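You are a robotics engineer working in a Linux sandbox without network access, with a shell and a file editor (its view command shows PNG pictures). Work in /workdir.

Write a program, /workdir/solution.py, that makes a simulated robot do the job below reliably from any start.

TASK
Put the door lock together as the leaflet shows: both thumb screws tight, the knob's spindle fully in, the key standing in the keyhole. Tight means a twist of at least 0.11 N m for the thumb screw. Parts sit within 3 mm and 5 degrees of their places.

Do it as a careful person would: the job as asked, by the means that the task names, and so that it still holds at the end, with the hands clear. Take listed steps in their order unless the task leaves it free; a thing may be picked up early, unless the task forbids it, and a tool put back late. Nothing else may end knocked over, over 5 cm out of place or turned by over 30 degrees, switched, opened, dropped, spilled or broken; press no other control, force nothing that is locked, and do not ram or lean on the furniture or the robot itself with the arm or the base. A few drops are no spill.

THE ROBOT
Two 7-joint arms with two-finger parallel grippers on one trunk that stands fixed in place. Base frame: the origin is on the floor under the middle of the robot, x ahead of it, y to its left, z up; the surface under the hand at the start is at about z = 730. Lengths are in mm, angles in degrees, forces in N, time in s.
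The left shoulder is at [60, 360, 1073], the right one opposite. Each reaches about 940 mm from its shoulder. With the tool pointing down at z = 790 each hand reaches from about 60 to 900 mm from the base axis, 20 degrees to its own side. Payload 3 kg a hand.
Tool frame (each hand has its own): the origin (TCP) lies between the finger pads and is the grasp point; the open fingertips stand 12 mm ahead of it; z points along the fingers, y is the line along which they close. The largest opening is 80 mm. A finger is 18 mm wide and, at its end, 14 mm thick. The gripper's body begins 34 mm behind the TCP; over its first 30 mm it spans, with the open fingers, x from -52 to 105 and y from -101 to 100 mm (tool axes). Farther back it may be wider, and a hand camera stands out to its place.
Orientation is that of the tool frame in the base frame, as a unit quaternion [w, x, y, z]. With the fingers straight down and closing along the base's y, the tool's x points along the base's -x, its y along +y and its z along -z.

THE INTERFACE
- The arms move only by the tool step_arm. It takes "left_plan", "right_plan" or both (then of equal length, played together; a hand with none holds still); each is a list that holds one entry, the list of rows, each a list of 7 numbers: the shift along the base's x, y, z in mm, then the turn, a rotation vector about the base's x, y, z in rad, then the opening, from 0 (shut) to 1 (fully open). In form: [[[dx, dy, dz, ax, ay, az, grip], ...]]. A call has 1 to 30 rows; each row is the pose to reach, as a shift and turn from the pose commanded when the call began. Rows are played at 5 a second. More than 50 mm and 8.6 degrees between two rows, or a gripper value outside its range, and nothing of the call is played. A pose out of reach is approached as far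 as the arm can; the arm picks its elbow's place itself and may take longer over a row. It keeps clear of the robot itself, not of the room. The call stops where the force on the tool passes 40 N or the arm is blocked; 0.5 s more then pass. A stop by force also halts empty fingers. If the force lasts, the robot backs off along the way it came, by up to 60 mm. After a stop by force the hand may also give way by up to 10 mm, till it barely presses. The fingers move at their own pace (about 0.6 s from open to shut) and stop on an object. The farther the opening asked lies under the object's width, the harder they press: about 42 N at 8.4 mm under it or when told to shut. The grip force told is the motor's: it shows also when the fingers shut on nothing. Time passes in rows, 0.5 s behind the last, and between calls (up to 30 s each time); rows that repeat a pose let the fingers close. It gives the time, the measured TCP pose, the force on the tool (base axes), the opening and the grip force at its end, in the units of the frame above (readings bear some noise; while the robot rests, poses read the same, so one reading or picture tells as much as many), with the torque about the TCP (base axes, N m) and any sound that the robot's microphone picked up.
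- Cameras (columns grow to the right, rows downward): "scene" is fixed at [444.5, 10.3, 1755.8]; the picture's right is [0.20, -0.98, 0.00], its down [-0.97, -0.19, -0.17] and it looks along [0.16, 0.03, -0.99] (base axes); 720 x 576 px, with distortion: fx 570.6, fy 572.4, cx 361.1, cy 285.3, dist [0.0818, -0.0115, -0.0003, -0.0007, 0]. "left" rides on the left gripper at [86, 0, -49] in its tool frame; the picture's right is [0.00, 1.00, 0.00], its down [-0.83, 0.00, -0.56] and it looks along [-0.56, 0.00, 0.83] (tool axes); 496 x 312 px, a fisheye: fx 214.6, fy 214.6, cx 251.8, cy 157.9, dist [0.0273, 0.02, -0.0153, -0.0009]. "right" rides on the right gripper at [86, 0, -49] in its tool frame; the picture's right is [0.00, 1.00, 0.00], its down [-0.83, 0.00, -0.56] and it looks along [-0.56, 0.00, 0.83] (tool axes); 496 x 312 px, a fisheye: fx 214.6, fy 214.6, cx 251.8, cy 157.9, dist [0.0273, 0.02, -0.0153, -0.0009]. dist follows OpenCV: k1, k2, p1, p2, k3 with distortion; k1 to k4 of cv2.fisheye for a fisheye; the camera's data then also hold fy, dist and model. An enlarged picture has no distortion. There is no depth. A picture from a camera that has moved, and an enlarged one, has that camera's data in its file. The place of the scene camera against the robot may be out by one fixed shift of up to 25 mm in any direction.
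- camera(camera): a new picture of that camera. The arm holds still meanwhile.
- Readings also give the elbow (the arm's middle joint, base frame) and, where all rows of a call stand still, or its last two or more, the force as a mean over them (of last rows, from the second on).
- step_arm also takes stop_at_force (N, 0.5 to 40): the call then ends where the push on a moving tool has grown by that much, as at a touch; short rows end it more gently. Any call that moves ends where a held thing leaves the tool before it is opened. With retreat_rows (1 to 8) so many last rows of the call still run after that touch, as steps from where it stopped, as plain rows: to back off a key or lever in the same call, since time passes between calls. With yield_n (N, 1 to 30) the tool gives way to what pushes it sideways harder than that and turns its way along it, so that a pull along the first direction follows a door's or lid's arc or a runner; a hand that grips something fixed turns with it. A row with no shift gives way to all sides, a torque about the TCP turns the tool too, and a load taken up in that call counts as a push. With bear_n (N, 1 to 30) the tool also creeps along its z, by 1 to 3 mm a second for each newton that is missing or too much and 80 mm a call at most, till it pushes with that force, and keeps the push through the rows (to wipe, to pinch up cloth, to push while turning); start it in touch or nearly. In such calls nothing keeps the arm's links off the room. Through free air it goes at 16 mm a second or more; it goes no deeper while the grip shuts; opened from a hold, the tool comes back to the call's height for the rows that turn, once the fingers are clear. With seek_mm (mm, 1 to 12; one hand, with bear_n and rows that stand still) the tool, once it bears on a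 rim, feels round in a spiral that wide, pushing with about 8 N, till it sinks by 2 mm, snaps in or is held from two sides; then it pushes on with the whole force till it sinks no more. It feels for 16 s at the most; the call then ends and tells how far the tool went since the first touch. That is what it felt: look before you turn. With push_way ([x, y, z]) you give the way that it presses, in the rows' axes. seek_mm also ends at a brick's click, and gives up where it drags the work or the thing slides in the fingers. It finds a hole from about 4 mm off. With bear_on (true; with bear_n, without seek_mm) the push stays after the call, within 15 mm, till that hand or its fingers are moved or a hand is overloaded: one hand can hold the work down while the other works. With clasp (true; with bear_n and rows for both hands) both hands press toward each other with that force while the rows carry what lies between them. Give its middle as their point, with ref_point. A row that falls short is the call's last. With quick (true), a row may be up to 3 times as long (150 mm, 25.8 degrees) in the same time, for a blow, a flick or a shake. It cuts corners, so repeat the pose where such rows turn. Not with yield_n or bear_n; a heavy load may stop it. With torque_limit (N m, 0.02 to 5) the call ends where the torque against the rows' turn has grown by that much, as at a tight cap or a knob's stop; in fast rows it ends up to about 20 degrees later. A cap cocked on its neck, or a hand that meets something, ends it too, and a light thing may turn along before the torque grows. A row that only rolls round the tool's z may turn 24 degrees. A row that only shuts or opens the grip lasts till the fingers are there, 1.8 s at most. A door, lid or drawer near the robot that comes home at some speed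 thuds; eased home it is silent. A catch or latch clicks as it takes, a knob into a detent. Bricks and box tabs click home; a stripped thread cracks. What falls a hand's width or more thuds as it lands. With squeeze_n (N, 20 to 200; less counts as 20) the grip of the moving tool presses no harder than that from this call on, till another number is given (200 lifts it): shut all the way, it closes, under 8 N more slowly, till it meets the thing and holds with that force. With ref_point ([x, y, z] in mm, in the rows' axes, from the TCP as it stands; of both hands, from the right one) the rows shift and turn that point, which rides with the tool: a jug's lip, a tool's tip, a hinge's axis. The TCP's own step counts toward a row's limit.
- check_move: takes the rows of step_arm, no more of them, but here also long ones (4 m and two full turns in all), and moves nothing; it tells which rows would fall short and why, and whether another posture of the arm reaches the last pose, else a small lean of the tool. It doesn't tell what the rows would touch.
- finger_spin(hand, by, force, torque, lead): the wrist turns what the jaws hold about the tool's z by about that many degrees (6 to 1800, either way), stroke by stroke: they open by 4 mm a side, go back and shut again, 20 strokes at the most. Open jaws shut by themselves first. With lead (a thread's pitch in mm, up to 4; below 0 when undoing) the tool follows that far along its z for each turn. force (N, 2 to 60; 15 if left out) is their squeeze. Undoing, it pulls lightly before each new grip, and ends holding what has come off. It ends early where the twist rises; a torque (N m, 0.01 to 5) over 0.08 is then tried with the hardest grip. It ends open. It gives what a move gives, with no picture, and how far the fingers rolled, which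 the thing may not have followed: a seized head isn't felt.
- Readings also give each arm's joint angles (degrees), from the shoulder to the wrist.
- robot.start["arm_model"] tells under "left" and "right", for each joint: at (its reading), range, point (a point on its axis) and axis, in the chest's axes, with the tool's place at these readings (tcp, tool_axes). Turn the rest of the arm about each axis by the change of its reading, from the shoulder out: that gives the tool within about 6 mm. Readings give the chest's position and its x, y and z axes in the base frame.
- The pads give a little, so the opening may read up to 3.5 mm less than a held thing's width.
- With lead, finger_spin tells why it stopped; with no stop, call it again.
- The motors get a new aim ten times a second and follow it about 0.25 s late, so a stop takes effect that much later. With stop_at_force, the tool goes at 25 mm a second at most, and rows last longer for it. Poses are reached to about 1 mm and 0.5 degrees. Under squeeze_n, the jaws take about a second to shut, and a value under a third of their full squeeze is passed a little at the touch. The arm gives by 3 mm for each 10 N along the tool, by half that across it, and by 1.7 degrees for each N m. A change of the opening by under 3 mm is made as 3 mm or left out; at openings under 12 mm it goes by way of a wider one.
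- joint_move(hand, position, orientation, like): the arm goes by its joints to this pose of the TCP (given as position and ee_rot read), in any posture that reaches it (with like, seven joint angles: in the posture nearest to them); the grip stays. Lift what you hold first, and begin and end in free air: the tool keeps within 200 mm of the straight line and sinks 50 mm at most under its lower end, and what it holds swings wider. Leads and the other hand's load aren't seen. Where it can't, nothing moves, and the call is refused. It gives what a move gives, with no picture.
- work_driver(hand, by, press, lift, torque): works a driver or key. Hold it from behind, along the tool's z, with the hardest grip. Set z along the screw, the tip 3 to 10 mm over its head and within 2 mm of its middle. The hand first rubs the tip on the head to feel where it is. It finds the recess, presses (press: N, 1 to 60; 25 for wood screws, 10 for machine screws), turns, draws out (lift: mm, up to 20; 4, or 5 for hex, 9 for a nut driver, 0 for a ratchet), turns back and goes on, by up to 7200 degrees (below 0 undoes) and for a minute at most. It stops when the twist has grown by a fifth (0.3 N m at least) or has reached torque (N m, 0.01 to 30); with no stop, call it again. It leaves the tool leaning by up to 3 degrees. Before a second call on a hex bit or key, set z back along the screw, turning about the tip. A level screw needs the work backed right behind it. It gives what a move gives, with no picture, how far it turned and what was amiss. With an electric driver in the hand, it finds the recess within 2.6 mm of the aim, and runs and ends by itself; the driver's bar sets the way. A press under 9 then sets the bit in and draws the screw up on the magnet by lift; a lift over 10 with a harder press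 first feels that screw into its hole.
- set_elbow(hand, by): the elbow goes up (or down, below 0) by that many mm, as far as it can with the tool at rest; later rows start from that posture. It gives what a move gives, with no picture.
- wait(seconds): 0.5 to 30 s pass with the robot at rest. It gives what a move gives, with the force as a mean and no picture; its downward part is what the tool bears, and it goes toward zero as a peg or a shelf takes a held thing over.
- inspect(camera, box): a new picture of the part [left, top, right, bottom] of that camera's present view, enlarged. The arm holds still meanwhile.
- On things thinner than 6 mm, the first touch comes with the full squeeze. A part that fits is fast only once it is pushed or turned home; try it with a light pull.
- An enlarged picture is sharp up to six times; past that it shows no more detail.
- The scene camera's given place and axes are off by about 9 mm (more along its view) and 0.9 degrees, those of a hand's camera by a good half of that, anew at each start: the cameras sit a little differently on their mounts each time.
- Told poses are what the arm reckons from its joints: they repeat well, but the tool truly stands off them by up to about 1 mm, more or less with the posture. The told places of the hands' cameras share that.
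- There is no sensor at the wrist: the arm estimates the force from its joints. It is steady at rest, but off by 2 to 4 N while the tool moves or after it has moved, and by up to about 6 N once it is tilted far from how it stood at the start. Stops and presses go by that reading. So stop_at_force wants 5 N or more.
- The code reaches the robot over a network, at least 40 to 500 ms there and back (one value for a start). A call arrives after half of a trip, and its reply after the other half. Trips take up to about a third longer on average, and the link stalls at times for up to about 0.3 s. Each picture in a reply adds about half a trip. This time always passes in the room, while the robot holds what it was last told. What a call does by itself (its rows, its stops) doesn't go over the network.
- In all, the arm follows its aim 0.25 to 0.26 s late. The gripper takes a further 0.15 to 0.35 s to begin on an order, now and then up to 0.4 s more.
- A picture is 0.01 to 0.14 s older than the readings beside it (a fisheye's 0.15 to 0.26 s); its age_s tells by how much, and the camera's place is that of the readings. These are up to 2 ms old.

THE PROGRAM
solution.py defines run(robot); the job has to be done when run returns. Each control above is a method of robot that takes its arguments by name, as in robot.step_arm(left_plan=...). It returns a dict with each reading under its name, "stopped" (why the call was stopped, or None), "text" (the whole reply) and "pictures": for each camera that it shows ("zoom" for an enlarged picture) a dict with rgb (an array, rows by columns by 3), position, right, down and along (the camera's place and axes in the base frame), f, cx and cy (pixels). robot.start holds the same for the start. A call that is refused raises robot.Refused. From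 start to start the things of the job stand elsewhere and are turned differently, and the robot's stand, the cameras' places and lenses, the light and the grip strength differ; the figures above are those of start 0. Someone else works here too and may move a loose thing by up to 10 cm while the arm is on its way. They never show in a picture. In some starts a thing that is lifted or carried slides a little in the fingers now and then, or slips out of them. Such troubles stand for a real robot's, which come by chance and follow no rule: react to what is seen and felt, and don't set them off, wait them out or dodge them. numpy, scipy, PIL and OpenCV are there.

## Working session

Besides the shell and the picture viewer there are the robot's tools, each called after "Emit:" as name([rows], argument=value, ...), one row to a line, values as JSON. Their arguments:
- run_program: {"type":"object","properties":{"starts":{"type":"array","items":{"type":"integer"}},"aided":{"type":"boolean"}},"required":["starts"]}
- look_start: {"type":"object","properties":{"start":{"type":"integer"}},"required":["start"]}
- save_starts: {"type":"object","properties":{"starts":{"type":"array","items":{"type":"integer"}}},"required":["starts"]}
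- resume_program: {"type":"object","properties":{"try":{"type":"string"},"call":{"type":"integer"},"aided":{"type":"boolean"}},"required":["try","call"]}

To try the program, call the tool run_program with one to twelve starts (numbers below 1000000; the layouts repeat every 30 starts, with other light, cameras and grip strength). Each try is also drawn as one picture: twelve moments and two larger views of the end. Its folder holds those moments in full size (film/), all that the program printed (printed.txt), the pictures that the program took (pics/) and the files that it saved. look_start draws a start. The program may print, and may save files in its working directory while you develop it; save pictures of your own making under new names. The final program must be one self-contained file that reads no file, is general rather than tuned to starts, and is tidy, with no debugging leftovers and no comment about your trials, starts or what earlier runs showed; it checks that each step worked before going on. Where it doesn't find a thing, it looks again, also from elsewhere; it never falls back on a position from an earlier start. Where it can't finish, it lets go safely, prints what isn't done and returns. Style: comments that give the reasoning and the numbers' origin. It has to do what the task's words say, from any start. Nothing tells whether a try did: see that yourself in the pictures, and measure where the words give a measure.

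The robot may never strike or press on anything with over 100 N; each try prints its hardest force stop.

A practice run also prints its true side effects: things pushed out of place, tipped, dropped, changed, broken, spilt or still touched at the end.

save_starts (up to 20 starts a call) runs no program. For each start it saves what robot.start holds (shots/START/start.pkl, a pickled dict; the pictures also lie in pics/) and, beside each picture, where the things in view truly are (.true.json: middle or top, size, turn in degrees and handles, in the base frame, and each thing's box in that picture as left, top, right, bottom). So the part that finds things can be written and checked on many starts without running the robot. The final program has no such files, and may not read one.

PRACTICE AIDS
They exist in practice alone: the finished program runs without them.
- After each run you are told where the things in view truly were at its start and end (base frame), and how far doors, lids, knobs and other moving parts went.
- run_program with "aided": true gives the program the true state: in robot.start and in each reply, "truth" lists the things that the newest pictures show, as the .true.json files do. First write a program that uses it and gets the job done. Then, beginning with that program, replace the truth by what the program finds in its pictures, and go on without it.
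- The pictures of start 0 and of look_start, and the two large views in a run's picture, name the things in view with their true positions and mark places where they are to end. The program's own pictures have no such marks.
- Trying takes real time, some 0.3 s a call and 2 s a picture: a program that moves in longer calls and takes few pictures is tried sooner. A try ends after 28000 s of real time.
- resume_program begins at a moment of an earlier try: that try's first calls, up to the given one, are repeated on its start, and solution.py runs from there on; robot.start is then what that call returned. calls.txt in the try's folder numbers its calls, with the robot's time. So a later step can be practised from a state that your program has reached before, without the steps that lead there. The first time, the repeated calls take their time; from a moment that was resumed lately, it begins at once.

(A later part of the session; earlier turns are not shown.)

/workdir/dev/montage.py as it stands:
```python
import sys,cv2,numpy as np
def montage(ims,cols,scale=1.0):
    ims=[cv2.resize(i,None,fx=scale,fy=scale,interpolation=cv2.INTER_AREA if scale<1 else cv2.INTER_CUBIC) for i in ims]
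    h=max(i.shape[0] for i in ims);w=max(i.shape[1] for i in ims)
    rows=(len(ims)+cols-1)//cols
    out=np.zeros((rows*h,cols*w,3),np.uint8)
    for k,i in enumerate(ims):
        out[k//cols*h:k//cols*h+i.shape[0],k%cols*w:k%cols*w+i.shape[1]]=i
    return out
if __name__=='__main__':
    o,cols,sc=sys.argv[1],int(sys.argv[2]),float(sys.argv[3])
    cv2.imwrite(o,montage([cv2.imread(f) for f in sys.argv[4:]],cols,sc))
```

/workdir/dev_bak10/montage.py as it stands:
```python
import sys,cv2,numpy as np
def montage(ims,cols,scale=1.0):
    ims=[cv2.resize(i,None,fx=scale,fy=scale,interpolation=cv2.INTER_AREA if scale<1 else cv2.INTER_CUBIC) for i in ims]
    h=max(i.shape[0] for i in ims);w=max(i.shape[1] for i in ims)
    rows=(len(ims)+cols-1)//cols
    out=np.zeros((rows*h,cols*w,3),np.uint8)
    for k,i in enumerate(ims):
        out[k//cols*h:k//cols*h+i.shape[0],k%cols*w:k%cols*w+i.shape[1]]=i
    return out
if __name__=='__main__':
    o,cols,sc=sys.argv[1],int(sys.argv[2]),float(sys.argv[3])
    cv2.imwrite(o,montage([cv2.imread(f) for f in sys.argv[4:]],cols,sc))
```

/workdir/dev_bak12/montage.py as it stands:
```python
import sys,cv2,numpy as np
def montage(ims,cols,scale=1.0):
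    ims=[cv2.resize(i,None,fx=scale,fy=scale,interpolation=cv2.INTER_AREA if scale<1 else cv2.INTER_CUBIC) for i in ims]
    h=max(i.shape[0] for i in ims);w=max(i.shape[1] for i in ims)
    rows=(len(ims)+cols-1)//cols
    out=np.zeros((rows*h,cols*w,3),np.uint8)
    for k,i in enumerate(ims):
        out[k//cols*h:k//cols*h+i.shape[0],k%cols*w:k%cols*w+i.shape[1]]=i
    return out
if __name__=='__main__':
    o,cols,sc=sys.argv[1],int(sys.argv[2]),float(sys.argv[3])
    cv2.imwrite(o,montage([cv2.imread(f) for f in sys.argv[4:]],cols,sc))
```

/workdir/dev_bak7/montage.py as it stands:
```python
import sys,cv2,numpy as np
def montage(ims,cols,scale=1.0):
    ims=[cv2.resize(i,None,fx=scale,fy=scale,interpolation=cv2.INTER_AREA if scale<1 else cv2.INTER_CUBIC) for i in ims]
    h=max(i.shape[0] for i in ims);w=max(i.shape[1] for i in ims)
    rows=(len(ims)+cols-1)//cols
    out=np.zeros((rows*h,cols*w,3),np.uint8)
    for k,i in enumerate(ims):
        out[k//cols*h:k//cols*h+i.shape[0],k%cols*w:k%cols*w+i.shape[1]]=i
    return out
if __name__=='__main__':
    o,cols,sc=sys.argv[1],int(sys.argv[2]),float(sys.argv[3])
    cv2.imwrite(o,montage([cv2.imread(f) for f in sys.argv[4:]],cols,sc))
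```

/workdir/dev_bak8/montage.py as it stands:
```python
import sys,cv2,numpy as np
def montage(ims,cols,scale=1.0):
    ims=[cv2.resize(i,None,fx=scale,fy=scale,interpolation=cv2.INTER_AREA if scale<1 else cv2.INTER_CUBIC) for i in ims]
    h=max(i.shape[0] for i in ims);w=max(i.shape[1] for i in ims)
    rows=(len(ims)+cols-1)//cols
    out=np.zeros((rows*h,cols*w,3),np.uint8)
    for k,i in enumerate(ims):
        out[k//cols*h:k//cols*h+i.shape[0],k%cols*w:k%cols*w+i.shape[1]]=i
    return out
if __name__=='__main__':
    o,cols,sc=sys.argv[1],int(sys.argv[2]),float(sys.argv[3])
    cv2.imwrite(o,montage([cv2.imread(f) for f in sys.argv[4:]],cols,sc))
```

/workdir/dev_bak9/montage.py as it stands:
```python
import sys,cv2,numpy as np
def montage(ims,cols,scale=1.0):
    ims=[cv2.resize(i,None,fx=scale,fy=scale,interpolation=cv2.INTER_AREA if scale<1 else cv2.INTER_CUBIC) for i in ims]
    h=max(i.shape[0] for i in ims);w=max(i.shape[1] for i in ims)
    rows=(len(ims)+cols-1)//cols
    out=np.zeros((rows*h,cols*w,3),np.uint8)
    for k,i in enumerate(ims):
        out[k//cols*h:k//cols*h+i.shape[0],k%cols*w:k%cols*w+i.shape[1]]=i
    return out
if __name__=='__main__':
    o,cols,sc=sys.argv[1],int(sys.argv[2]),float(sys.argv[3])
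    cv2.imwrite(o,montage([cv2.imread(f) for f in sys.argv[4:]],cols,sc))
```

```bash
cd /workdir && head -n 130 runs/043_start208/log.txt | cut -c1-170
```

```text
[11s c8]   fit 1 other hand v1 n661 s0.29 d [ 1.44  6.1   3.83 -0.06  0.01 -0.05] sd [0.45 0.53 0.71 0.29 0.28 0.27]
[11s c8]   fit 2 other hand v1 n686 s0.30 d [ 2.69  7.04  0.93 -0.11  0.04 -0.03] sd [0.52 0.61 0.58 0.29 0.28 0.26]
[11s c8]   fit 3 other hand v1 n727 s0.25 d [-6.31  2.77  5.85 -0.01 -0.11  0.03] sd [0.62 0.64 0.72 0.28 0.26 0.25]
[11s c8]   fit 4 other hand v1 n672 s0.29 d [ 1.47 -0.19  2.45  0.01  0.03 -0.01] sd [0.46 0.59 0.9  0.3  0.29 0.28]
[11s c8]   fit 5 other hand v1 n660 s0.35 d [ 2.37  1.74  5.19 -0.02  0.03 -0.03] sd [0.55 0.6  0.56 0.29 0.28 0.27]
[11s c8]   fit 6 other hand v1 n654 s0.35 d [  2.24   2.33 -10.01  -0.06   0.02  -0.05] sd [0.6  0.68 0.57 0.29 0.27 0.26]
[11s c8]   fit 7 other hand v1 n612 s0.27 d [ 2.25 -4.67 13.    0.1   0.04 -0.02] sd [0.52 0.61 0.91 0.29 0.28 0.27]
[11s c8]   fit 8 other hand v1 n600 s0.32 d [ 2.2  -2.92  0.53  0.05  0.04 -0.01] sd [0.55 0.62 0.71 0.29 0.28 0.27]
[11s c8]   fit 9 other hand v1 n582 s0.34 d [-6.62 -3.05 -6.29  0.04 -0.14  0.05] sd [0.64 0.7  0.59 0.28 0.26 0.25]
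[11s c8]   fit 10 other hand v1 n706 s0.31 d [ 4.37  5.4  13.48 -0.05  0.05 -0.02] sd [0.47 0.6  0.68 0.29 0.28 0.27]
[11s c8]   fit 11 other hand v1 n692 s0.54 d [ 4.35  7.05  1.31 -0.11  0.04 -0.05] sd [0.5  0.51 0.43 0.28 0.27 0.25]
[11s c8]   fit 12 other hand v1 n758 s0.27 d [-6.39 -2.63  0.15  0.04 -0.08  0.09] sd [0.66 0.57 0.67 0.27 0.28 0.26]
[11s c8]   fit 13 other hand v1 n694 s0.50 d [ 4.33 -1.81 16.78  0.04  0.04 -0.05] sd [0.46 0.45 0.45 0.28 0.27 0.25]
[11s c8]   fit 14 other hand v1 n697 s0.54 d [ 4.37 -1.59  1.51  0.03  0.03 -0.07] sd [0.52 0.51 0.4  0.28 0.26 0.25]
[11s c8]   fit 15 other hand v1 n688 s0.53 d [  4.35  -1.45 -14.18   0.02   0.06  -0.06] sd [0.58 0.57 0.47 0.28 0.27 0.25]
[11s c8]   fit 16 other hand v1 n608 s0.23 d [-6.12 -3.55 14.69  0.09 -0.07  0.06] sd [0.52 0.63 0.84 0.29 0.29 0.28]
[11s c8]   fit 17 other hand v1 n661 s0.37 d [ 4.13 -9.58  3.5   0.16  0.07 -0.02] sd [0.55 0.6  0.84 0.28 0.28 0.26]
[11s c8]   fit 18 other hand v1 n654 s0.34 d [-6.31 -5.48 -9.1   0.08 -0.1   0.08] sd [0.63 0.71 0.7  0.28 0.28 0.27]
[11s c8]   fit 19 other hand v1 n705 s0.33 d [-4.49  6.07 14.15 -0.08 -0.07  0.04] sd [0.48 0.54 0.62 0.29 0.28 0.27]
[11s c8]   fit 20 other hand v1 n692 s0.54 d [-4.33  7.09  1.37 -0.1  -0.09  0.01] sd [0.5  0.52 0.4  0.28 0.26 0.25]
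[11s c8]   fit 21 other hand v1 n770 s0.23 d [-4.2   0.28  3.14 -0.   -0.07  0.03] sd [0.71 0.6  0.68 0.28 0.27 0.25]
[11s c8]   fit 22 other hand v1 n698 s0.36 d [-3.98 -2.41 15.62  0.05 -0.05  0.04] sd [0.48 0.58 0.91 0.29 0.29 0.27]
[11s c8]   fit 23 other hand v1 n688 s0.54 d [-4.28 -1.55  1.54  0.03 -0.09  0.  ] sd [0.51 0.49 0.38 0.28 0.26 0.24]
[11s c8]   fit 24 other hand v1 n689 s0.52 d [ -4.32  -1.45 -13.8   -0.01  -0.08   0.  ] sd [0.58 0.57 0.7  0.29 0.28 0.26]
[11s c8]   fit 25 other hand v1 n554 s0.22 d [ 3.06 -2.25  3.67  0.04  0.05 -0.02] sd [0.49 0.69 1.06 0.29 0.29 0.28]
[11s c8]   fit 26 other hand v1 n652 s0.24 d [-3.95 -9.09  5.19  0.16 -0.06  0.02] sd [0.6  0.67 1.07 0.29 0.29 0.27]
[11s c8]   fit 27 other hand v1 n659 s0.24 d [-4.43 -8.65 -9.71  0.15 -0.09  0.03] sd [0.66 0.74 1.13 0.29 0.29 0.28]
[11s c8]   fit 28 other hand v1 n691 s0.54 d [ 0.07  0.01  0.    0.   -0.02 -0.03] sd [0.51 0.49 0.41 0.28 0.26 0.25]
[11s c8]   fit 29 other hand v1 n555 s0.49 d [-0.05 -0.07 -0.2   0.    0.    0.01] sd [0.55 0.45 0.38 0.28 0.26 0.22]
[11s c8]   fit 30 other hand v1 n476 s0.47 d [-0.07 -0.09 -0.4  -0.    0.    0.01] sd [0.6  0.43 0.29 0.27 0.26 0.2 ]
[11s c8]   fit 31 other hand v1 n691 s0.54 d [ 0.06  0.06  0.23 -0.   -0.02 -0.03] sd [0.46 0.45 0.38 0.26 0.24 0.24]
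[11s c8]   fit 32 other hand v1 n553 s0.50 d [ 0.04  0.05  0.21  0.   -0.01 -0.02] sd [0.49 0.41 0.34 0.26 0.24 0.21]
[11s c8]   fit 33 other hand v1 n475 s0.47 d [ 0.01 -0.03 -0.11 -0.   -0.02 -0.03] sd [0.53 0.4  0.27 0.26 0.23 0.19]
[42s c27]   fit 34 other hand v1 n744 s0.25 d [ 7.23  5.2   9.58 -0.04  0.1  -0.05] sd [0.45 0.49 0.62 0.29 0.28 0.27]
[42s c27]   fit 35 other hand v1 n763 s0.30 d [  3.75  -6.78 -10.68   0.1    0.04  -0.04] sd [0.55 0.53 0.48 0.29 0.28 0.26]
[42s c27]   fit 36 other hand v1 n699 s0.30 d [-5.39 -4.1   5.39  0.08 -0.1   0.04] sd [0.62 0.57 0.61 0.28 0.27 0.25]
[42s c27]   fit 37 other hand v1 n674 s0.26 d [ 6.97 -3.5   7.93  0.06  0.09 -0.05] sd [0.46 0.53 0.63 0.29 0.29 0.28]
[42s c27]   fit 38 other hand v1 n615 s0.31 d [ 2.79  2.87 11.68 -0.04  0.05 -0.03] sd [0.55 0.64 0.66 0.29 0.28 0.27]
[42s c27]   fit 39 other hand v1 n612 s0.32 d [ 2.58  3.37 -3.52 -0.07  0.05 -0.03] sd [0.62 0.71 0.67 0.29 0.27 0.25]
[42s c27]   fit 40 other hand v1 n540 s0.27 d [-5.35 -2.96 11.44  0.07 -0.06  0.05] sd [0.52 0.57 0.81 0.3  0.29 0.28]
[42s c27]   fit 41 other hand v1 n616 s0.32 d [ 2.49 -5.09 12.64  0.1   0.04 -0.03] sd [0.58 0.63 0.63 0.29 0.28 0.26]
[42s c27]   fit 42 other hand v1 n596 s0.35 d [ 1.03 -1.96  0.64  0.04  0.03  0.  ] sd [0.62 0.68 0.64 0.28 0.27 0.25]
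[42s c27]   fit 43 other hand v1 n721 s0.27 d [-1.81  4.71  8.6  -0.03 -0.02  0.02] sd [0.44 0.49 0.62 0.29 0.29 0.28]
[42s c27]   fit 44 other hand v1 n701 s0.31 d [ 1.97  1.55 -0.54 -0.02  0.03 -0.01] sd [0.55 0.59 0.62 0.28 0.27 0.26]
[42s c27]   fit 45 other hand v1 n791 s0.24 d [ 2.08  0.55 -1.48 -0.01  0.04 -0.01] sd [0.65 0.64 0.62 0.28 0.28 0.26]
[42s c27]   fit 46 other hand v1 n709 s0.21 d [ 4.31 -1.45 12.84  0.05  0.05 -0.03] sd [0.51 0.55 0.91 0.29 0.29 0.27]
[42s c27]   fit 47 other hand v1 n619 s0.54 d [ 2.44  3.28 12.21 -0.03  0.04 -0.01] sd [0.52 0.52 0.49 0.28 0.26 0.25]
[42s c27]   fit 48 other hand v1 n617 s0.55 d [ 2.47  3.39 -3.47 -0.07  0.04 -0.02] sd [0.58 0.56 0.46 0.28 0.26 0.24]
[42s c27]   fit 49 other hand v1 n666 s0.20 d [ 0.77 -8.34 12.82  0.14  0.01 -0.01] sd [0.54 0.65 0.95 0.29 0.29 0.28]
[42s c27]   fit 50 other hand v1 n620 s0.54 d [ 2.47 -5.34 12.36  0.09  0.04 -0.01] sd [0.54 0.5  0.47 0.28 0.27 0.25]
[42s c27]   fit 51 other hand v1 n622 s0.55 d [ 2.54 -5.2  -3.31  0.08  0.06 -0.01] sd [0.6  0.58 0.5  0.28 0.26 0.24]
[42s c27]   fit 52 other hand v1 n683 s0.26 d [-3.87  2.13  4.64 -0.02 -0.05  0.04] sd [0.45 0.5  0.67 0.29 0.29 0.27]
[42s c27]   fit 53 other hand v1 n656 s0.22 d [-5.11  8.43  5.09 -0.12 -0.09  0.04] sd [0.56 0.74 0.86 0.29 0.28 0.28]
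[42s c27]   fit 54 other hand v1 n792 s0.22 d [-5.47 -0.02 -2.12 -0.   -0.09  0.05] sd [0.64 0.73 0.76 0.29 0.28 0.27]
[42s c27]   fit 55 other hand v1 n707 s0.21 d [-4.99 -0.61 13.2   0.04 -0.07  0.04] sd [0.51 0.63 0.82 0.29 0.28 0.28]
[42s c27]   fit 56 other hand v1 n619 s0.52 d [-6.1   3.25 12.14 -0.05 -0.08  0.08] sd [0.53 0.54 0.53 0.28 0.27 0.25]
[42s c27]   fit 57 other hand v1 n622 s0.55 d [-6.15  3.37 -3.48 -0.07 -0.1   0.07] sd [0.58 0.57 0.49 0.28 0.26 0.24]
[42s c27]   fit 58 other hand v1 n625 s0.21 d [-4.22 -6.27 13.01  0.11 -0.06  0.02] sd [0.5  0.58 0.75 0.29 0.29 0.28]
[42s c27]   fit 59 other hand v1 n620 s0.53 d [-6.17 -5.33 12.38  0.09 -0.09  0.07] sd [0.54 0.52 0.49 0.28 0.27 0.25]
[42s c27]   fit 60 other hand v1 n621 s0.55 d [-6.11 -5.16 -3.31  0.08 -0.1   0.06] sd [0.6  0.6  0.49 0.28 0.27 0.24]
[42s c27]   fit 61 other hand v1 n616 s0.55 d [-0.04 -0.05 -0.11 -0.01  0.    0.01] sd [0.5  0.5  0.47 0.28 0.26 0.24]
[42s c27]   fit 62 other hand v1 n583 s0.45 d [-0.1  -0.2  -0.26  0.02  0.02  0.04] sd [0.55 0.46 0.41 0.28 0.25 0.22]
[42s c27]   fit 63 other hand v1 n620 s0.36 d [-0.05 -0.11 -0.34  0.01  0.03  0.06] sd [0.6  0.43 0.35 0.27 0.25 0.2 ]
[42s c27]   fit 64 other hand v1 n621 s0.54 d [-0.01  0.06  0.06 -0.01 -0.01 -0.  ] sd [0.46 0.45 0.44 0.26 0.24 0.23]
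[42s c27]   fit 65 other hand v1 n583 s0.45 d [-0.07 -0.04 -0.08  0.01  0.    0.02] sd [0.5  0.42 0.38 0.26 0.24 0.21]
[42s c27]   fit 66 other hand v1 n623 s0.36 d [-0.03 -0.11 -0.28  0.02  0.02  0.05] sd [0.54 0.41 0.35 0.26 0.23 0.2 ]
[56s c38]   fit 67 case  v8 n1667 s0.72 d [ 0.75 -0.7   0.85  0.19 -0.31  0.35] sd [0.07 0.07 0.22 0.16 0.21 0.07]
[56s c38]   fit 68 case  v8 n659 s0.36 d [ 1.93 -0.9   0.52  0.1  -0.02 -0.01] sd [0.23 0.35 0.57 0.28 0.28 0.22]
[56s c38]   fit 69 case  v8 n1126 s0.27 d [ 3.16  0.56 -0.14 -0.12  0.07 -0.09] sd [0.16 0.16 0.45 0.22 0.26 0.13]
[56s c38]   fit 70 case  v8 n1246 s0.18 d [-0.75  3.35 -0.07  0.01  0.03 -0.38] sd [0.18 0.24 0.51 0.26 0.26 0.18]
[80s c45]   fit 71 other hand v1 n613 s0.55 d [ 0.08  0.12  0.31 -0.02  0.01 -0.01] sd [0.46 0.46 0.45 0.26 0.24 0.23]
[80s c45]   fit 72 other hand v1 n584 s0.44 d [0.08 0.06 0.1  0.   0.02 0.02] sd [0.5  0.44 0.4  0.26 0.24 0.21]
[80s c45]   fit 73 other hand v1 n623 s0.37 d [ 0.02  0.01 -0.04  0.01  0.02  0.04] sd [0.54 0.4  0.34 0.26 0.23 0.19]
[80s c45]   fit 74 case  v1 n1155 s0.61 d [-0.89  1.26 -5.29 -0.27  0.28 -0.13] sd [0.31 0.26 0.55 0.31 0.3  0.19]
[80s c45]   fit 75 case  v1 n935 s0.73 d [-3.63 -0.44 -5.81  0.02  0.03 -0.17] sd [0.11 0.17 0.36 0.38 0.43 0.13]
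[80s c45]   fit 76 case  v1 n1070 s0.71 d [-4.01 -0.09 -5.7  -0.   -0.01 -0.11] sd [0.11 0.17 0.38 0.38 0.44 0.13]
[80s c45]   fit 77 other hand v1 n619 s0.54 d [-0.   -0.05 -0.08  0.01 -0.01 -0.01] sd [0.46 0.45 0.45 0.26 0.24 0.23]
[80s c45]   fit 78 other hand v1 n585 s0.44 d [-0.07 -0.13 -0.24  0.01 -0.01  0.01] sd [0.5  0.42 0.38 0.26 0.24 0.21]
[80s c45]   fit 79 other hand v1 n622 s0.36 d [-0.13 -0.21 -0.52  0.02 -0.02  0.03] sd [0.54 0.4  0.33 0.26 0.23 0.19]
[80s c45]   fit 80 case  v1 n1148 s0.59 d [ 0.48  0.29 -0.52 -0.15  0.23 -0.  ] sd [0.26 0.23 0.43 0.27 0.28 0.18]
[80s c45]   fit 81 case  v1 n934 s0.76 d [-0.02  0.19 -0.28  0.11 -0.05 -0.01] sd [0.11 0.15 0.31 0.32 0.35 0.12]
[80s c45]   fit 82 case  v1 n1061 s0.76 d [-0.1  -0.46 -0.28 -0.03 -0.06  0.02] sd [0.1  0.15 0.3  0.32 0.35 0.11]
[80s c45] calibrated right [ -2.81  -2.71 -12.71   0.5    0.06  -0.18] [712.26 159.6  725.28] -90.0 True
[102s c53]   fit 83 other hand v1 n691 s0.55 d [ 0.    0.04  0.13 -0.   -0.02 -0.03] sd [0.46 0.46 0.39 0.26 0.24 0.24]
[102s c53]   fit 84 other hand v1 n556 s0.50 d [ 0.02  0.03  0.15  0.   -0.02 -0.02] sd [0.49 0.42 0.33 0.26 0.24 0.21]
[102s c53]   fit 85 other hand v1 n474 s0.49 d [-0.06 -0.06 -0.19 -0.   -0.02 -0.01] sd [0.54 0.4  0.28 0.26 0.23 0.19]
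[102s c53]   fit 86 case  v1 n1136 s0.75 d [-1.7  -1.04  4.69 -0.04  0.02 -0.12] sd [0.16 0.17 0.42 0.32 0.33 0.15]
[102s c53]   fit 87 case  v1 n1031 s0.79 d [ 0.68 -0.64  5.25 -0.04 -0.14  0.02] sd [0.11 0.16 0.29 0.34 0.4  0.11]
[102s c53]   fit 88 case  v1 n997 s0.62 d [-0.96  0.67  4.89  0.07 -0.01 -0.1 ] sd [0.15 0.2  0.43 0.39 0.43 0.15]
[102s c53]   fit 89 other hand v1 n689 s0.55 d [ 0.05  0.1   0.21 -0.01  0.   -0.01] sd [0.46 0.45 0.41 0.26 0.24 0.24]
[102s c53]   fit 90 other hand v1 n555 s0.49 d [ 0.07  0.09  0.04 -0.    0.02  0.01] sd [0.49 0.42 0.37 0.26 0.25 0.22]
[102s c53]   fit 91 other hand v1 n473 s0.48 d [ 0.05  0.01 -0.16 -0.02  0.02  0.02] sd [0.53 0.4  0.28 0.26 0.23 0.19]
[102s c53]   fit 92 case  v1 n1138 s0.79 d [-0.03 -0.06  0.27  0.03 -0.02  0.01] sd [0.14 0.15 0.3  0.27 0.26 0.13]
[102s c53]   fit 93 case  v1 n1029 s0.81 d [ 0.07 -0.08  0.13 -0.06 -0.01  0.03] sd [0.1  0.15 0.27 0.3  0.34 0.11]
[102s c53]   fit 94 case  v1 n1004 s0.79 d [-0.27  0.16  0.13  0.01 -0.02  0.01] sd [0.1  0.15 0.27 0.3  0.34 0.11]
[102s c53] calibrated left [-4.73  1.08 -1.13 -0.43  0.22  0.11] [711.64 158.76 730.44] -90.0 True
[102s c53]   fit 95 cover  v16 n2559 s0.38 d [-0.46 -1.05  7.32 -0.11  2.78  0.85] sd [0.1  0.1  0.26 0.2  0.31 0.1 ]
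[102s c53]   fit 96 cover  v16 n2594 s0.43 d [ 0.13  0.19 -0.33  1.68 -1.45 -0.11] sd [0.1  0.09 0.22 0.18 0.28 0.09]
[102s c53]   fit 97 cover  v16 n2593 s0.23 d [-3.38  3.3   5.17  2.31 -0.8  -3.97] sd [0.16 0.1  0.25 0.27 0.28 0.11]
[102s c53]   fit 98 cover  v16 n2598 s0.22 d [-0.47  0.05  0.48  0.71  0.02 -0.49] sd [0.15 0.1  0.25 0.25 0.29 0.12]
[102s c53]   fit 99 cover  v16 n2542 s0.24 d [-5.19  3.42  8.05  0.33  2.14 -1.92] sd [0.13 0.21 0.36 0.35 0.31 0.15]
[102s c53]   fit 100 cover  v16 n2563 s0.25 d [-1.    1.17  0.4  -1.95  0.69 -1.21] sd [0.11 0.2  0.36 0.33 0.33 0.12]
[102s c53]   fit 101 cover  v16 n2680 s0.22 d [-0.21 -0.48  0.39 -0.12 -0.   -1.12] sd [0.13 0.12 0.34 0.21 0.25 0.12]
[102s c53]   fit 102 cover  v16 n2694 s0.18 d [-3.68 -3.47  0.27 -0.04  0.02 -1.  ] sd [0.14 0.1  0.3  0.22 0.23 0.12]
[102s c53]   fit 103 cover  v16 n2573 s0.15 d [ 2.28  1.94  0.31 -0.05  0.01  1.21] sd [0.15 0.14 0.32 0.24 0.25 0.17]
[102s c53]   fit 104 other  v16 n827 s0.29 d [ 0.55 -0.31  0.06  0.02  0.01  0.5 ] sd [0.11 0.12 0.2  0.09 0.1  0.08]
[102s c53]   fit 105 other  v16 n1393 s0.38 d [ 0.33 -0.27  0.1   0.01 -0.01 -0.5 ] sd [0.14 0.11 0.26 0.1  0.1  0.11]
[102s c53]   fit 106 knob  v16 n146 s0.35 d [-1.18 -2.15 -0.51 -0.    0.   -0.13] sd [0.2  0.34 0.56 0.27 0.25 1.77]
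[102s c53]   fit 107 knob  v16 n146 s0.12 d [ 2.8   5.73  0.03  0.01 -0.    0.1 ] sd [0.37 0.35 0.55 0.28 0.29 1.96]
[102s c53]   fit 108 knob  v16 n171 s0.09 d [0.94 0.52 0.06 0.   0.01 0.  ] sd [0.37 0.38 0.58 0.29 0.28 1.92]
[102s c53]   fit 109 knob  v16 n145 s0.14 d [-3.91  5.    0.33 -0.02 -0.02 -0.02] sd [0.34 0.33 0.53 0.28 0.28 1.9 ]
[102s c53]   fit 110 knob  v16 n201 s0.14 d [-0.78 -2.94 -0.04  0.02  0.05  0.05] sd [0.25 0.26 0.6  0.3  0.26 1.89]
[102s c53]   fit 111 knob  v16 n287 s0.20 d [ 1.37  0.9  -3.99 -4.14  2.82  0.02] sd [0.24 0.26 0.57 1.48 2.84 1.26]
[102s c53]   fit 112 knob  v16 n285 s0.20 d [ 0.52 -0.26  0.23 -0.52  0.23 -0.  ] sd [0.22 0.28 0.6  1.17 1.61 0.7 ]
[102s c53]   fit 113 knob  v16 n298 s0.20 d [-1.73  3.02 -1.33  2.5  -9.77  2.75] sd [0.27 0.31 0.66 2.34 3.49 1.62]
[102s c53]   fit 114 knob  v16 n307 s0.20 d [-0.19 -0.06 -0.01 -0.07 -0.89  0.22] sd [0.29 0.29 0.63 1.54 1.66 0.78]
[102s c53]   fit 115 knob  v16 n300 s0.21 d [ -1.33  -4.8  -13.57   1.73   1.71   0.63] sd [0.26 0.26 0.59 1.78 3.19 1.06]
[102s c53]   fit 116 knob  v16 n301 s0.22 d [-0.7   0.37  0.5   0.35 -0.52 -0.07] sd [0.21 0.24 0.55 1.27 1.79 0.62]
[102s c53]   fit 117 knob  v16 n222 s0.15 d [ 1.06  2.8   1.45 -2.57  1.66  0.79] sd [0.55 0.39 3.31 1.5  3.91 1.31]
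[102s c53]   fit 118 knob  v16 n225 s0.15 d [-0.06 -0.22 -0.01  0.15 -0.31 -0.2 ] sd [0.34 0.33 1.72 1.33 1.85 0.7 ]
[102s c53]   fit 119 knob  v16 n256 s0.19 d [-0.61 -2.35 -4.32 -5.39 -4.37  1.97] sd [0.58 0.37 0.74 2.02 3.42 1.48]
[102s c53]   fit 120 knob  v16 n282 s0.20 d [-0.48 -0.22 -0.92 -2.14 -0.46  0.5 ] sd [0.53 0.36 0.69 1.43 2.03 0.83]
[120s c56]   fit 121 knob  v1 n178 s0.49 d [-3.65  0.9  -0.01 -0.01 -0.03 -0.04] sd [0.18 0.19 0.48 0.21 0.21 1.34]
[128s c59]   fit 122 knob  v1 n375 s0.17 d [ 0.38 -1.49 -0.64 -0.89  6.75  1.97] sd [0.36 0.41 2.83 2.09 2.46 1.32]
[128s c59]   fit 123 knob  v1 n387 s0.17 d [-0.12 -0.01 -0.01  0.14  0.35  0.13] sd [0.31 0.33 1.41 1.42 1.43 0.64]
[128s c59]   fit 124 dead bolt  v16 n540 s0.64 d [ 0.51 -0.42  0.86  0.01 -0.   -0.29] sd [0.11 0.2  0.44 0.28 0.29 0.14]
[128s c59]   fit 125 dead bolt  v16 n447 s0.20 d [-0.13 -2.47  0.16 -0.    0.    0.9 ] sd [0.16 0.27 0.6  0.3  0.3  0.25]
[128s c59]   fit 126 dead bolt  v16 n482 s0.29 d [-0.12 -1.55  0.23  0.03 -0.02 -0.66] sd [0.24 0.36 0.53 0.29 0.3  0.32]
[128s c59]   fit 127 dead bolt  v16 n513 s0.37 d [ 0.55  2.78  0.3  -0.02  0.02 -0.24] sd [0.18 0.5  0.56 0.29 0.29 0.18]
[128s c59]   fit 128 dead bolt  v16 n543 s0.35 d [-1.55 -3.94  0.47 -0.02  0.02  1.51] sd [0.2  0.52 0.56 0.29 0.3  0.2 ]
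```

```bash
cd /workdir && python3 dev/montage.py out/m.png 3 0.9 runs/043_start208/fits/0{64,65,66,31,32,33}.jpg; for d in runs/04[23]_* runs/035_*; do echo $d $(grep calibrated $d/log.txt | sed -E 's/.*calibrated//' | tr '\n' ' '); done
```

```text
runs/042_start175 right [ 3.46 3.26 8.36 -0.56 -0.16 -0.24] [679.96 146.99 730.49] -84.3 True left [1.82 2.49 4.4 0.18 0.13 0.07] [678.35 147.76 729.6 ] -84.7 True
runs/042_start200 right [ 3.69 -4.12 -5.31 0.14 0.13 -0.07] [646.59 81.26 729.21] -157.1 True left [-2.12 -1.54 4.39 0.19 0.39 0.63] [647.7 82.3 730.27] -156.9 True
runs/042_start201 right [ 3.98 -1.64 -11.9 -0.33 0.15 -0.24] [676.11 33.21 728.41] -5.3 True left [-0.24 2.69 4.69 0.5 0.14 0.06] [678.13 33.47 730.72] -5.0 True
runs/042_start202 right [ 1.28 -2.81 -2.43 0.07 0.11 -0.06] [715.13 -83.84 728.77] -68.9 True left [ 0.79 2.43 2.2 -0.01 0.69 0.23] [715.62 -84.85 730.01] -68.7 True
runs/042_start203 right [ -2.71 -10.52 1.82 0.23 0.11 0.41] [730.52 77.67 729.36] 86.9 True left [-4.26 -1.4 4.51 -0.65 0.1 0.11] [731.38 75.91 730.18] 86.7 True
runs/042_start204 right [ 0.18 -3.5 1.36 0.1 -0.21 -0.09] [748.82 30.06 730.07] -58.2 True left [-1.78 -2.85 -2.56 0.47 0.43 -0.19] [748.3 31.04 729.42] -58.8 True
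runs/042_start205 right [ 1.74 0.33 3.84 -0.57 0.18 0.25] [679.4 145.82 729.73] -84.7 True left [ 7.98 3.28 4.42 0.13 0.12 -0.15] [678.34 146.54 729.73] -84.9 True
runs/042_start206 right [ 2.14 -0.8 13.64 -0.45 -0.17 -0.24] [797.53 59.11 728.24] -7.0 True left [ 2.07 3.94 -1.74 0.23 0.03 -0.36] [798.22 59.26 730.34] -7.0 True
runs/043_start207 right [-1.25 1.54 -2.88 0.04 0.72 0.3 ] [645.12 37.98 729.13] 94.3 True left [ 1.4 -6.39 -1.24 -0.13 -0.06 0.08] [644.55 38.06 730.12] 94.1 True
runs/043_start208 right [ -2.81 -2.71 -12.71 0.5 0.06 -0.18] [712.26 159.6 725.28] -90.0 True left [-4.73 1.08 -1.13 -0.43 0.22 0.11] [711.64 158.76 730.44] -90.0 True
runs/043_start209 right [ 2.3 1.32 1.75 -0.01 -0.02 0.33] [770.19 76. 729.05] -88.4 True left [-1.12 0.78 0.19 -0.3 -0.08 -0.34] [769.83 75.41 730.12] -89.0 True
runs/043_start210 right [ 3.7 -0.73 -10.38 0.32 0.44 0.06] [726.05 135.14 729.48] -67.9 True left [-0.49 1.77 8.87 -0.09 0.28 -0.23] [726.76 135.46 730.29] -68.1 True
runs/043_start211 right [-1.51 -3.8 -8.92 -0.12 -0.24 -0.17] [692.38 50.46 728.98] 122.5 True left [-1.03 0.65 4.59 -0.04 0.02 -0.13] [691.83 50.73 729.49] 122.5 True
runs/043_start214 right [-0.68 -3.25 9.07 0. -0.26 -0.33] [696.06 -34.74 729.14] 153.2 True left [-0.35 3.37 -2.6 -0.2 -0.05 -0.21] [696.68 -33.79 729.99] 153.2 True
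runs/043_start225 right [-0.31 -6.66 5.49 -0.41 -0.09 -0.02] [783.37 47.49 728.93] -82.0 True left [ 1.07 -2.01 8.25 -0.16 -0.07 -0.04] [782.92 47.46 729.53] -81.9 True
runs/043_start229 right [ 6.59 -0.55 10.19 -0.15 -0.08 -0.5 ] [655.48 161.55 729.54] 168.7 True left [-4.84 5.54 6.67 -0.58 -0.09 0.14] [655.07 161.32 729.15] 169.1 True
runs/035_start120 right [-5.79 1.3 -3.15 0.53 0.08 0.2 ] [726.24 135.46 729.93] -67.7 True left [ 2.14 2.69 8.28 -0.51 0.46 0.07] [725.76 134.83 730.41] -67.9 True
runs/035_start142 right [-4.35 -1.08 -6.82 0.28 0.16 -0.08] [715.15 -84.09 728.63] -68.9 True left [ 5.12 -1.43 -8.45 0.11 0.05 0.03] [715.99 -84.18 729.86] -68.8 True
runs/035_start143 right [ 0.87 -1.32 3. -1. -0.69 0.04] [732.36 76.62 729.71] 87.0 True left [ 2.2 -0.88 -7.54 -0.14 0.14 0.11] [732.7 77.05 730.33] 86.8 True
runs/035_start146 right [ 3.16 -2.7 -4.77 -0.11 0.08 0.15] [798.07 59.49 728.53] -6.6 True left [-1.46 -0.15 -1.53 0.04 0.56 0.12] [800.11 59.33 730.18] -6.8 True
runs/035_start148 right [ -3.06 1.18 -11.14 -0.27 0.03 -0.16] [711.49 158.92 729.05] -89.9 True left [ 0.17 1.59 9.26 -0.3 0.07 0.1 ] [711.87 157.78 729.85] -89.9 True
runs/035_start149 right [ 0.03 -1.21 10.53 0.05 -0.14 -0.11] [770.34 75.08 729.07] -88.8 True left [ 1.73 -2.13 1.73 0.07 0.52 0. ] [771.11 75.14 729.75] -88.7 True
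runs/035_start160 right [-3.41 4.24 2.28 0.07 0.03 -0.04] [692.23 -13.06 729.35] 2.3 True left [-2.74 -1.77 -3.42 -0.13 0.67 0.1 ] [691.29 -12.32 729.69] 2.7 True
runs/035_start168 right [ 5.4 0.63 -3.3 0.06 -0.26 -0.32] [657.76 58.82 728.86] -173.7 True left [ 1.44 1.57 -7.6 0.23 0.02 0.34] [656.75 58.06 730.82] -173.3 True
```

View /workdir/out/m.png

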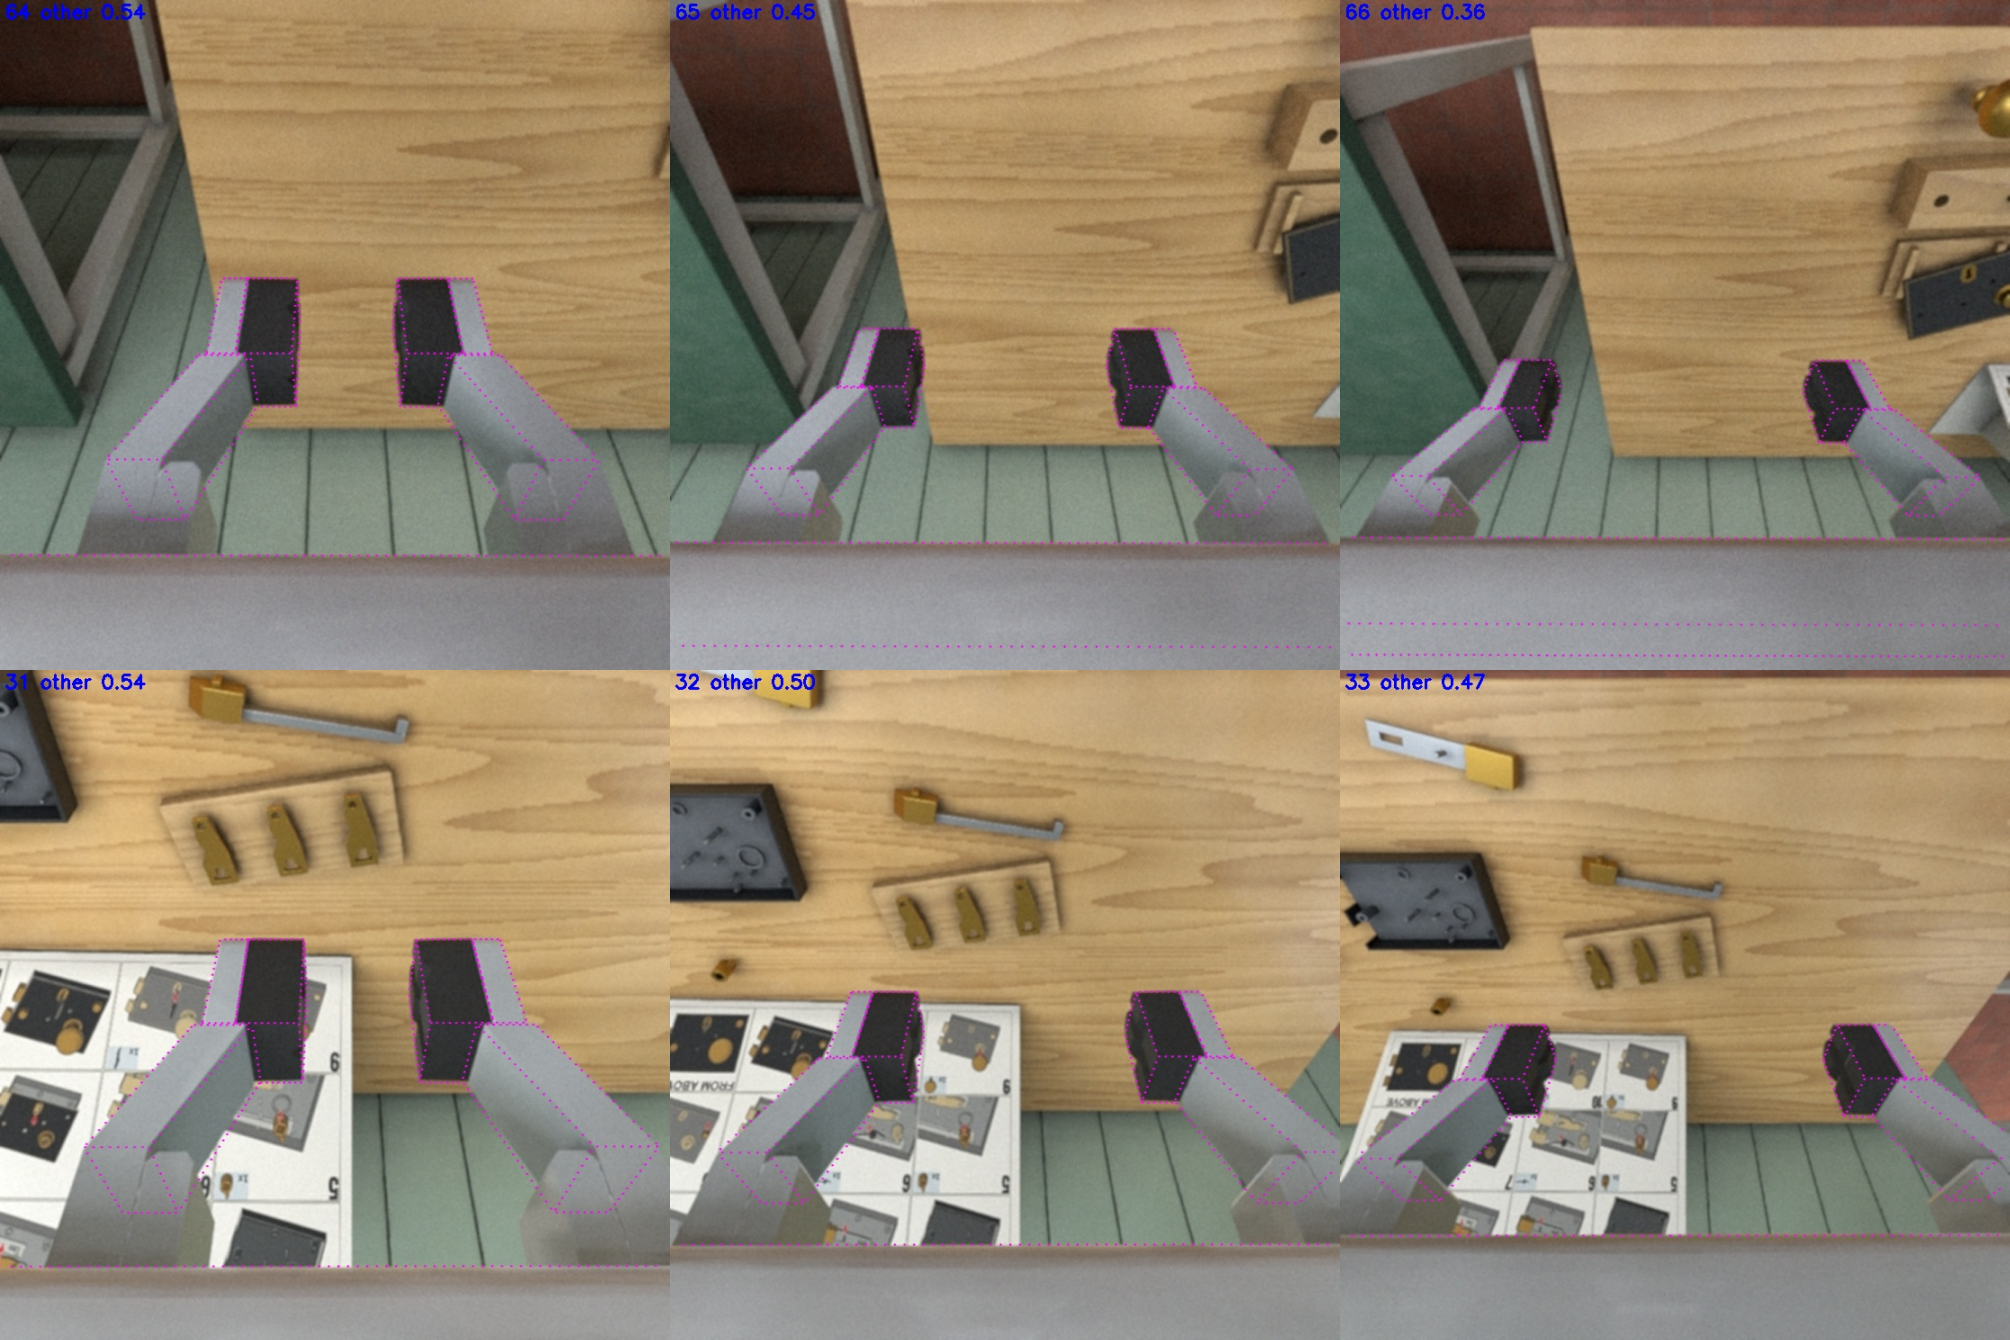

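```bash
cd /workdir && python3 dev/montage.py out/m.png 3 0.9 runs/043_start208/fits/0{80,81,82,92,93,94}.jpg; ls runs/043_start208/pics | head -60 | tr '\n' ' '; sed -n 1,60p runs/043_start208/calls.txt | cut -c1-200; cat dev/lib.py
```

```text
000_left.json 000_left.png 000_right.json 000_right.png 000_scene.json 000_scene.png 005_zoom.json 005_zoom.png 007_zoom.json 007_zoom.png 010_zoom.json 010_zoom.png 014_zoom.json 014_zoom.png 015_zoom.json 015_zoom.png 016_zoom.json 016_zoom.png 017_zoom.json 017_zoom.png 020_zoom.json 020_zoom.png 021_zoom.json 021_zoom.png 022_zoom.json 022_zoom.png 023_zoom.json 023_zoom.png 028_zoom.json 028_zoom.png 031_zoom.json 031_zoom.png 033_zoom.json 033_zoom.png 037_zoom.json 037_zoom.png 038_zoom.json 038_zoom.png 039_zoom.json 039_zoom.png 040_zoom.json 040_zoom.png 043_zoom.json 043_zoom.png 044_zoom.json 044_zoom.png 045_zoom.json 045_zoom.png 046_zoom.json 046_zoom.png 049_zoom.json 049_zoom.png 053_zoom.json 053_zoom.png 055_zoom.json 055_zoom.png 060_zoom.json 060_zoom.png 064_zoom.json 064_zoom.png 1 3.1 s step_arm
2 5.1 s step_arm
3 6.9 s step_arm
4 7.2 s inspect
5 9.2 s step_arm
6 9.5 s inspect
7 11.4 s step_arm
8 11.7 s inspect
9 19.3 s step_arm
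10 21.0 s step_arm
11 21.3 s inspect
12 21.8 s inspect
13 22.3 s inspect
14 22.8 s inspect
15 25.6 s step_arm
16 26.0 s inspect
17 26.5 s inspect
18 27.1 s inspect
19 27.6 s inspect
20 33.0 s step_arm
21 35.9 s step_arm
22 37.9 s step_arm
23 38.3 s inspect
24 40.1 s step_arm
25 40.4 s inspect
26 42.2 s step_arm
27 42.6 s inspect
28 49.9 s step_arm
29 51.5 s step_arm
30 51.9 s inspect
31 52.4 s inspect
32 52.9 s inspect
33 53.4 s inspect
34 56.2 s step_arm
35 56.5 s inspect
36 57.2 s inspect
37 57.7 s inspect
38 58.2 s inspect
39 68.5 s step_arm
40 68.8 s inspect
41 74.7 s step_arm
42 76.3 s step_arm
43 76.7 s inspect
44 79.7 s step_arm
45 80.0 s inspect
46 85.9 s step_arm
47 89.2 s step_arm
48 89.5 s inspect
49 95.4 s step_arm
50 97.0 s step_arm
51 97.3 s inspect
52 102.0 s step_arm
53 102.3 s inspect
54 117.0 s step_arm
55 120.2 s step_arm
56 120.5 s inspect
57 123.8 s step_arm
58 127.6 s step_arm
59 128.0 s inspect
60 131.5 s step_arm
import sys,pickle,glob,json,time,types
sys.path.insert(0,'/workdir/dev')
import os
for f in ('p1_geom','p2_view','p3_models','p4_arm','p5_plan','p6_find','p7_hands','p8_job'):
    if os.path.exists(f'/workdir/dev/{f}.py'): exec(compile(open(f'/workdir/dev/{f}.py').read(),f,'exec'))
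from montage import montage
np.set_printoptions(precision=2,suppress=True,linewidth=200)
def pics(d,pat='*_zoom.json'):
    out=[]
    for f in sorted(glob.glob(d+'/pics/'+pat)):
        p=json.load(open(f)); p['rgb']=cv2.imread(f[:-4]+'png')[:,:,::-1].copy(); p['file']=f; out.append(p)
    return out
def fakearm(n): return types.SimpleNamespace(name=n,mounting=np.eye(4))
def survey(n,wide=False):
    d=[d for k in ('009','011','012','013') for d in glob.glob(f'/workdir/runs/{k}_start{n}')][0]
    A=[fakearm('left'),fakearm('right')]
    V=[View(p,A[i//10]) for i,p in enumerate(pics(d)) if wide or p['f']>500]
    if os.path.exists(f'/workdir/dev/cal/{n}.pkl'):
        for a,x in zip(A,pickle.load(open(f'/workdir/dev/cal/{n}.pkl','rb'))): a.mounting=nudge(x)
    for a in A: a.wood=np.median(np.vstack([colour(v.tone[::8,::8]).reshape(-1,3) for v in V if v.arm is a]),0)
    return V
def truth(n):
    out={}
    for c in ('scene','left','right'):
        for x in json.load(open(f'/workdir/shots/{n}/pics/000_{c}.true.json'))['things']: out[(x['name'],tuple(x['centre']))]=x
    return list(out.values())
def draw(v,items,scale=2,label=None,crop=False,dots=True):
    im=cv2.resize(v.rgb[:,:,::-1],None,fx=scale,fy=scale,interpolation=cv2.INTER_CUBIC); U=[]
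    for k,(shape,T) in enumerate(items):
        p,d=v.samples(shape,T,[x for j,x in enumerate(items) if j!=k],spacing=4)
        uv=v.pixels(apply(inv(v.camera)@T,p)); U.append(uv)
        for p in uv if dots else []: cv2.circle(im,tuple(np.int32(((p+0.5)*scale-0.5)*16)),10,[(255,0,0),(0,0,255),(0,200,0),(255,0,255)][k%4],-1,cv2.LINE_AA,4)
    if crop and len(U[0]):
        lo=np.maximum(U[0].min(0)-15,0)*scale; hi=(U[0].max(0)+15)*scale; im=im[int(lo[1]):int(hi[1]),int(lo[0]):int(hi[0])].copy()
    if label is not None: cv2.putText(im,str(label),(5,20),0,0.6,(255,0,0),2)
    return im
def true_things(truth):
    names = {'lock case': 'case', 'lock lever': 'lever', 'square-holed follower': 'follower', 'latch spring': 'spring', 'lock cover': 'cover', 'door knob': 'knob', 'iron key': 'key','lock leaflet':'leaflet'}
    out = []
    for t in truth:
        n = names.get(t['name'], t['name'])
        if n not in KINDS: continue
        sh = KINDS[n].shape; z = t['foot_top_z'][0]
        T=pose(*t['centre'][:2], z, t['yaw']) @ pose(*-sh.middle[:2])
        if n=='leaflet': T=pose(*t['centre'][:2], z, t['yaw']+90) @ pose(*-sh.middle[:2])
        if t['tilt']>2:
            if n=='knob': T=pose(*t['centre'], t['yaw'],t['tilt']) @ pose(*-sh.middle)
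            else: T=pose(*t['centre'], t['yaw']) @ pose(*-sh.middle)
        out.append(Thing(n,T))
    return out
class FakeRobot:
    def __init__(s,n): s.start=pickle.load(open(f'/workdir/shots/{n}/start.pkl','rb'))
def plot(B,extra=(),scale=0.45):
    im=np.full((int(700*scale),int(1400*scale),3),255,np.uint8)
    px=lambda P:np.int32(np.c_[700-P[:,1],1150-P[:,0]]*scale)
    if B.outline is not None: cv2.polylines(im,[px(B.outline.reshape(-1,2))],True,(0,150,0))
    for t,c in [(t,(0,0,0)) for t in B.things]+[(t,(0,0,255)) for t in extra]:
        for q in px(t.points): 
            if 0<=q[1]<im.shape[0] and 0<=q[0]<im.shape[1]: im[q[1],q[0]]=c
    return im
```

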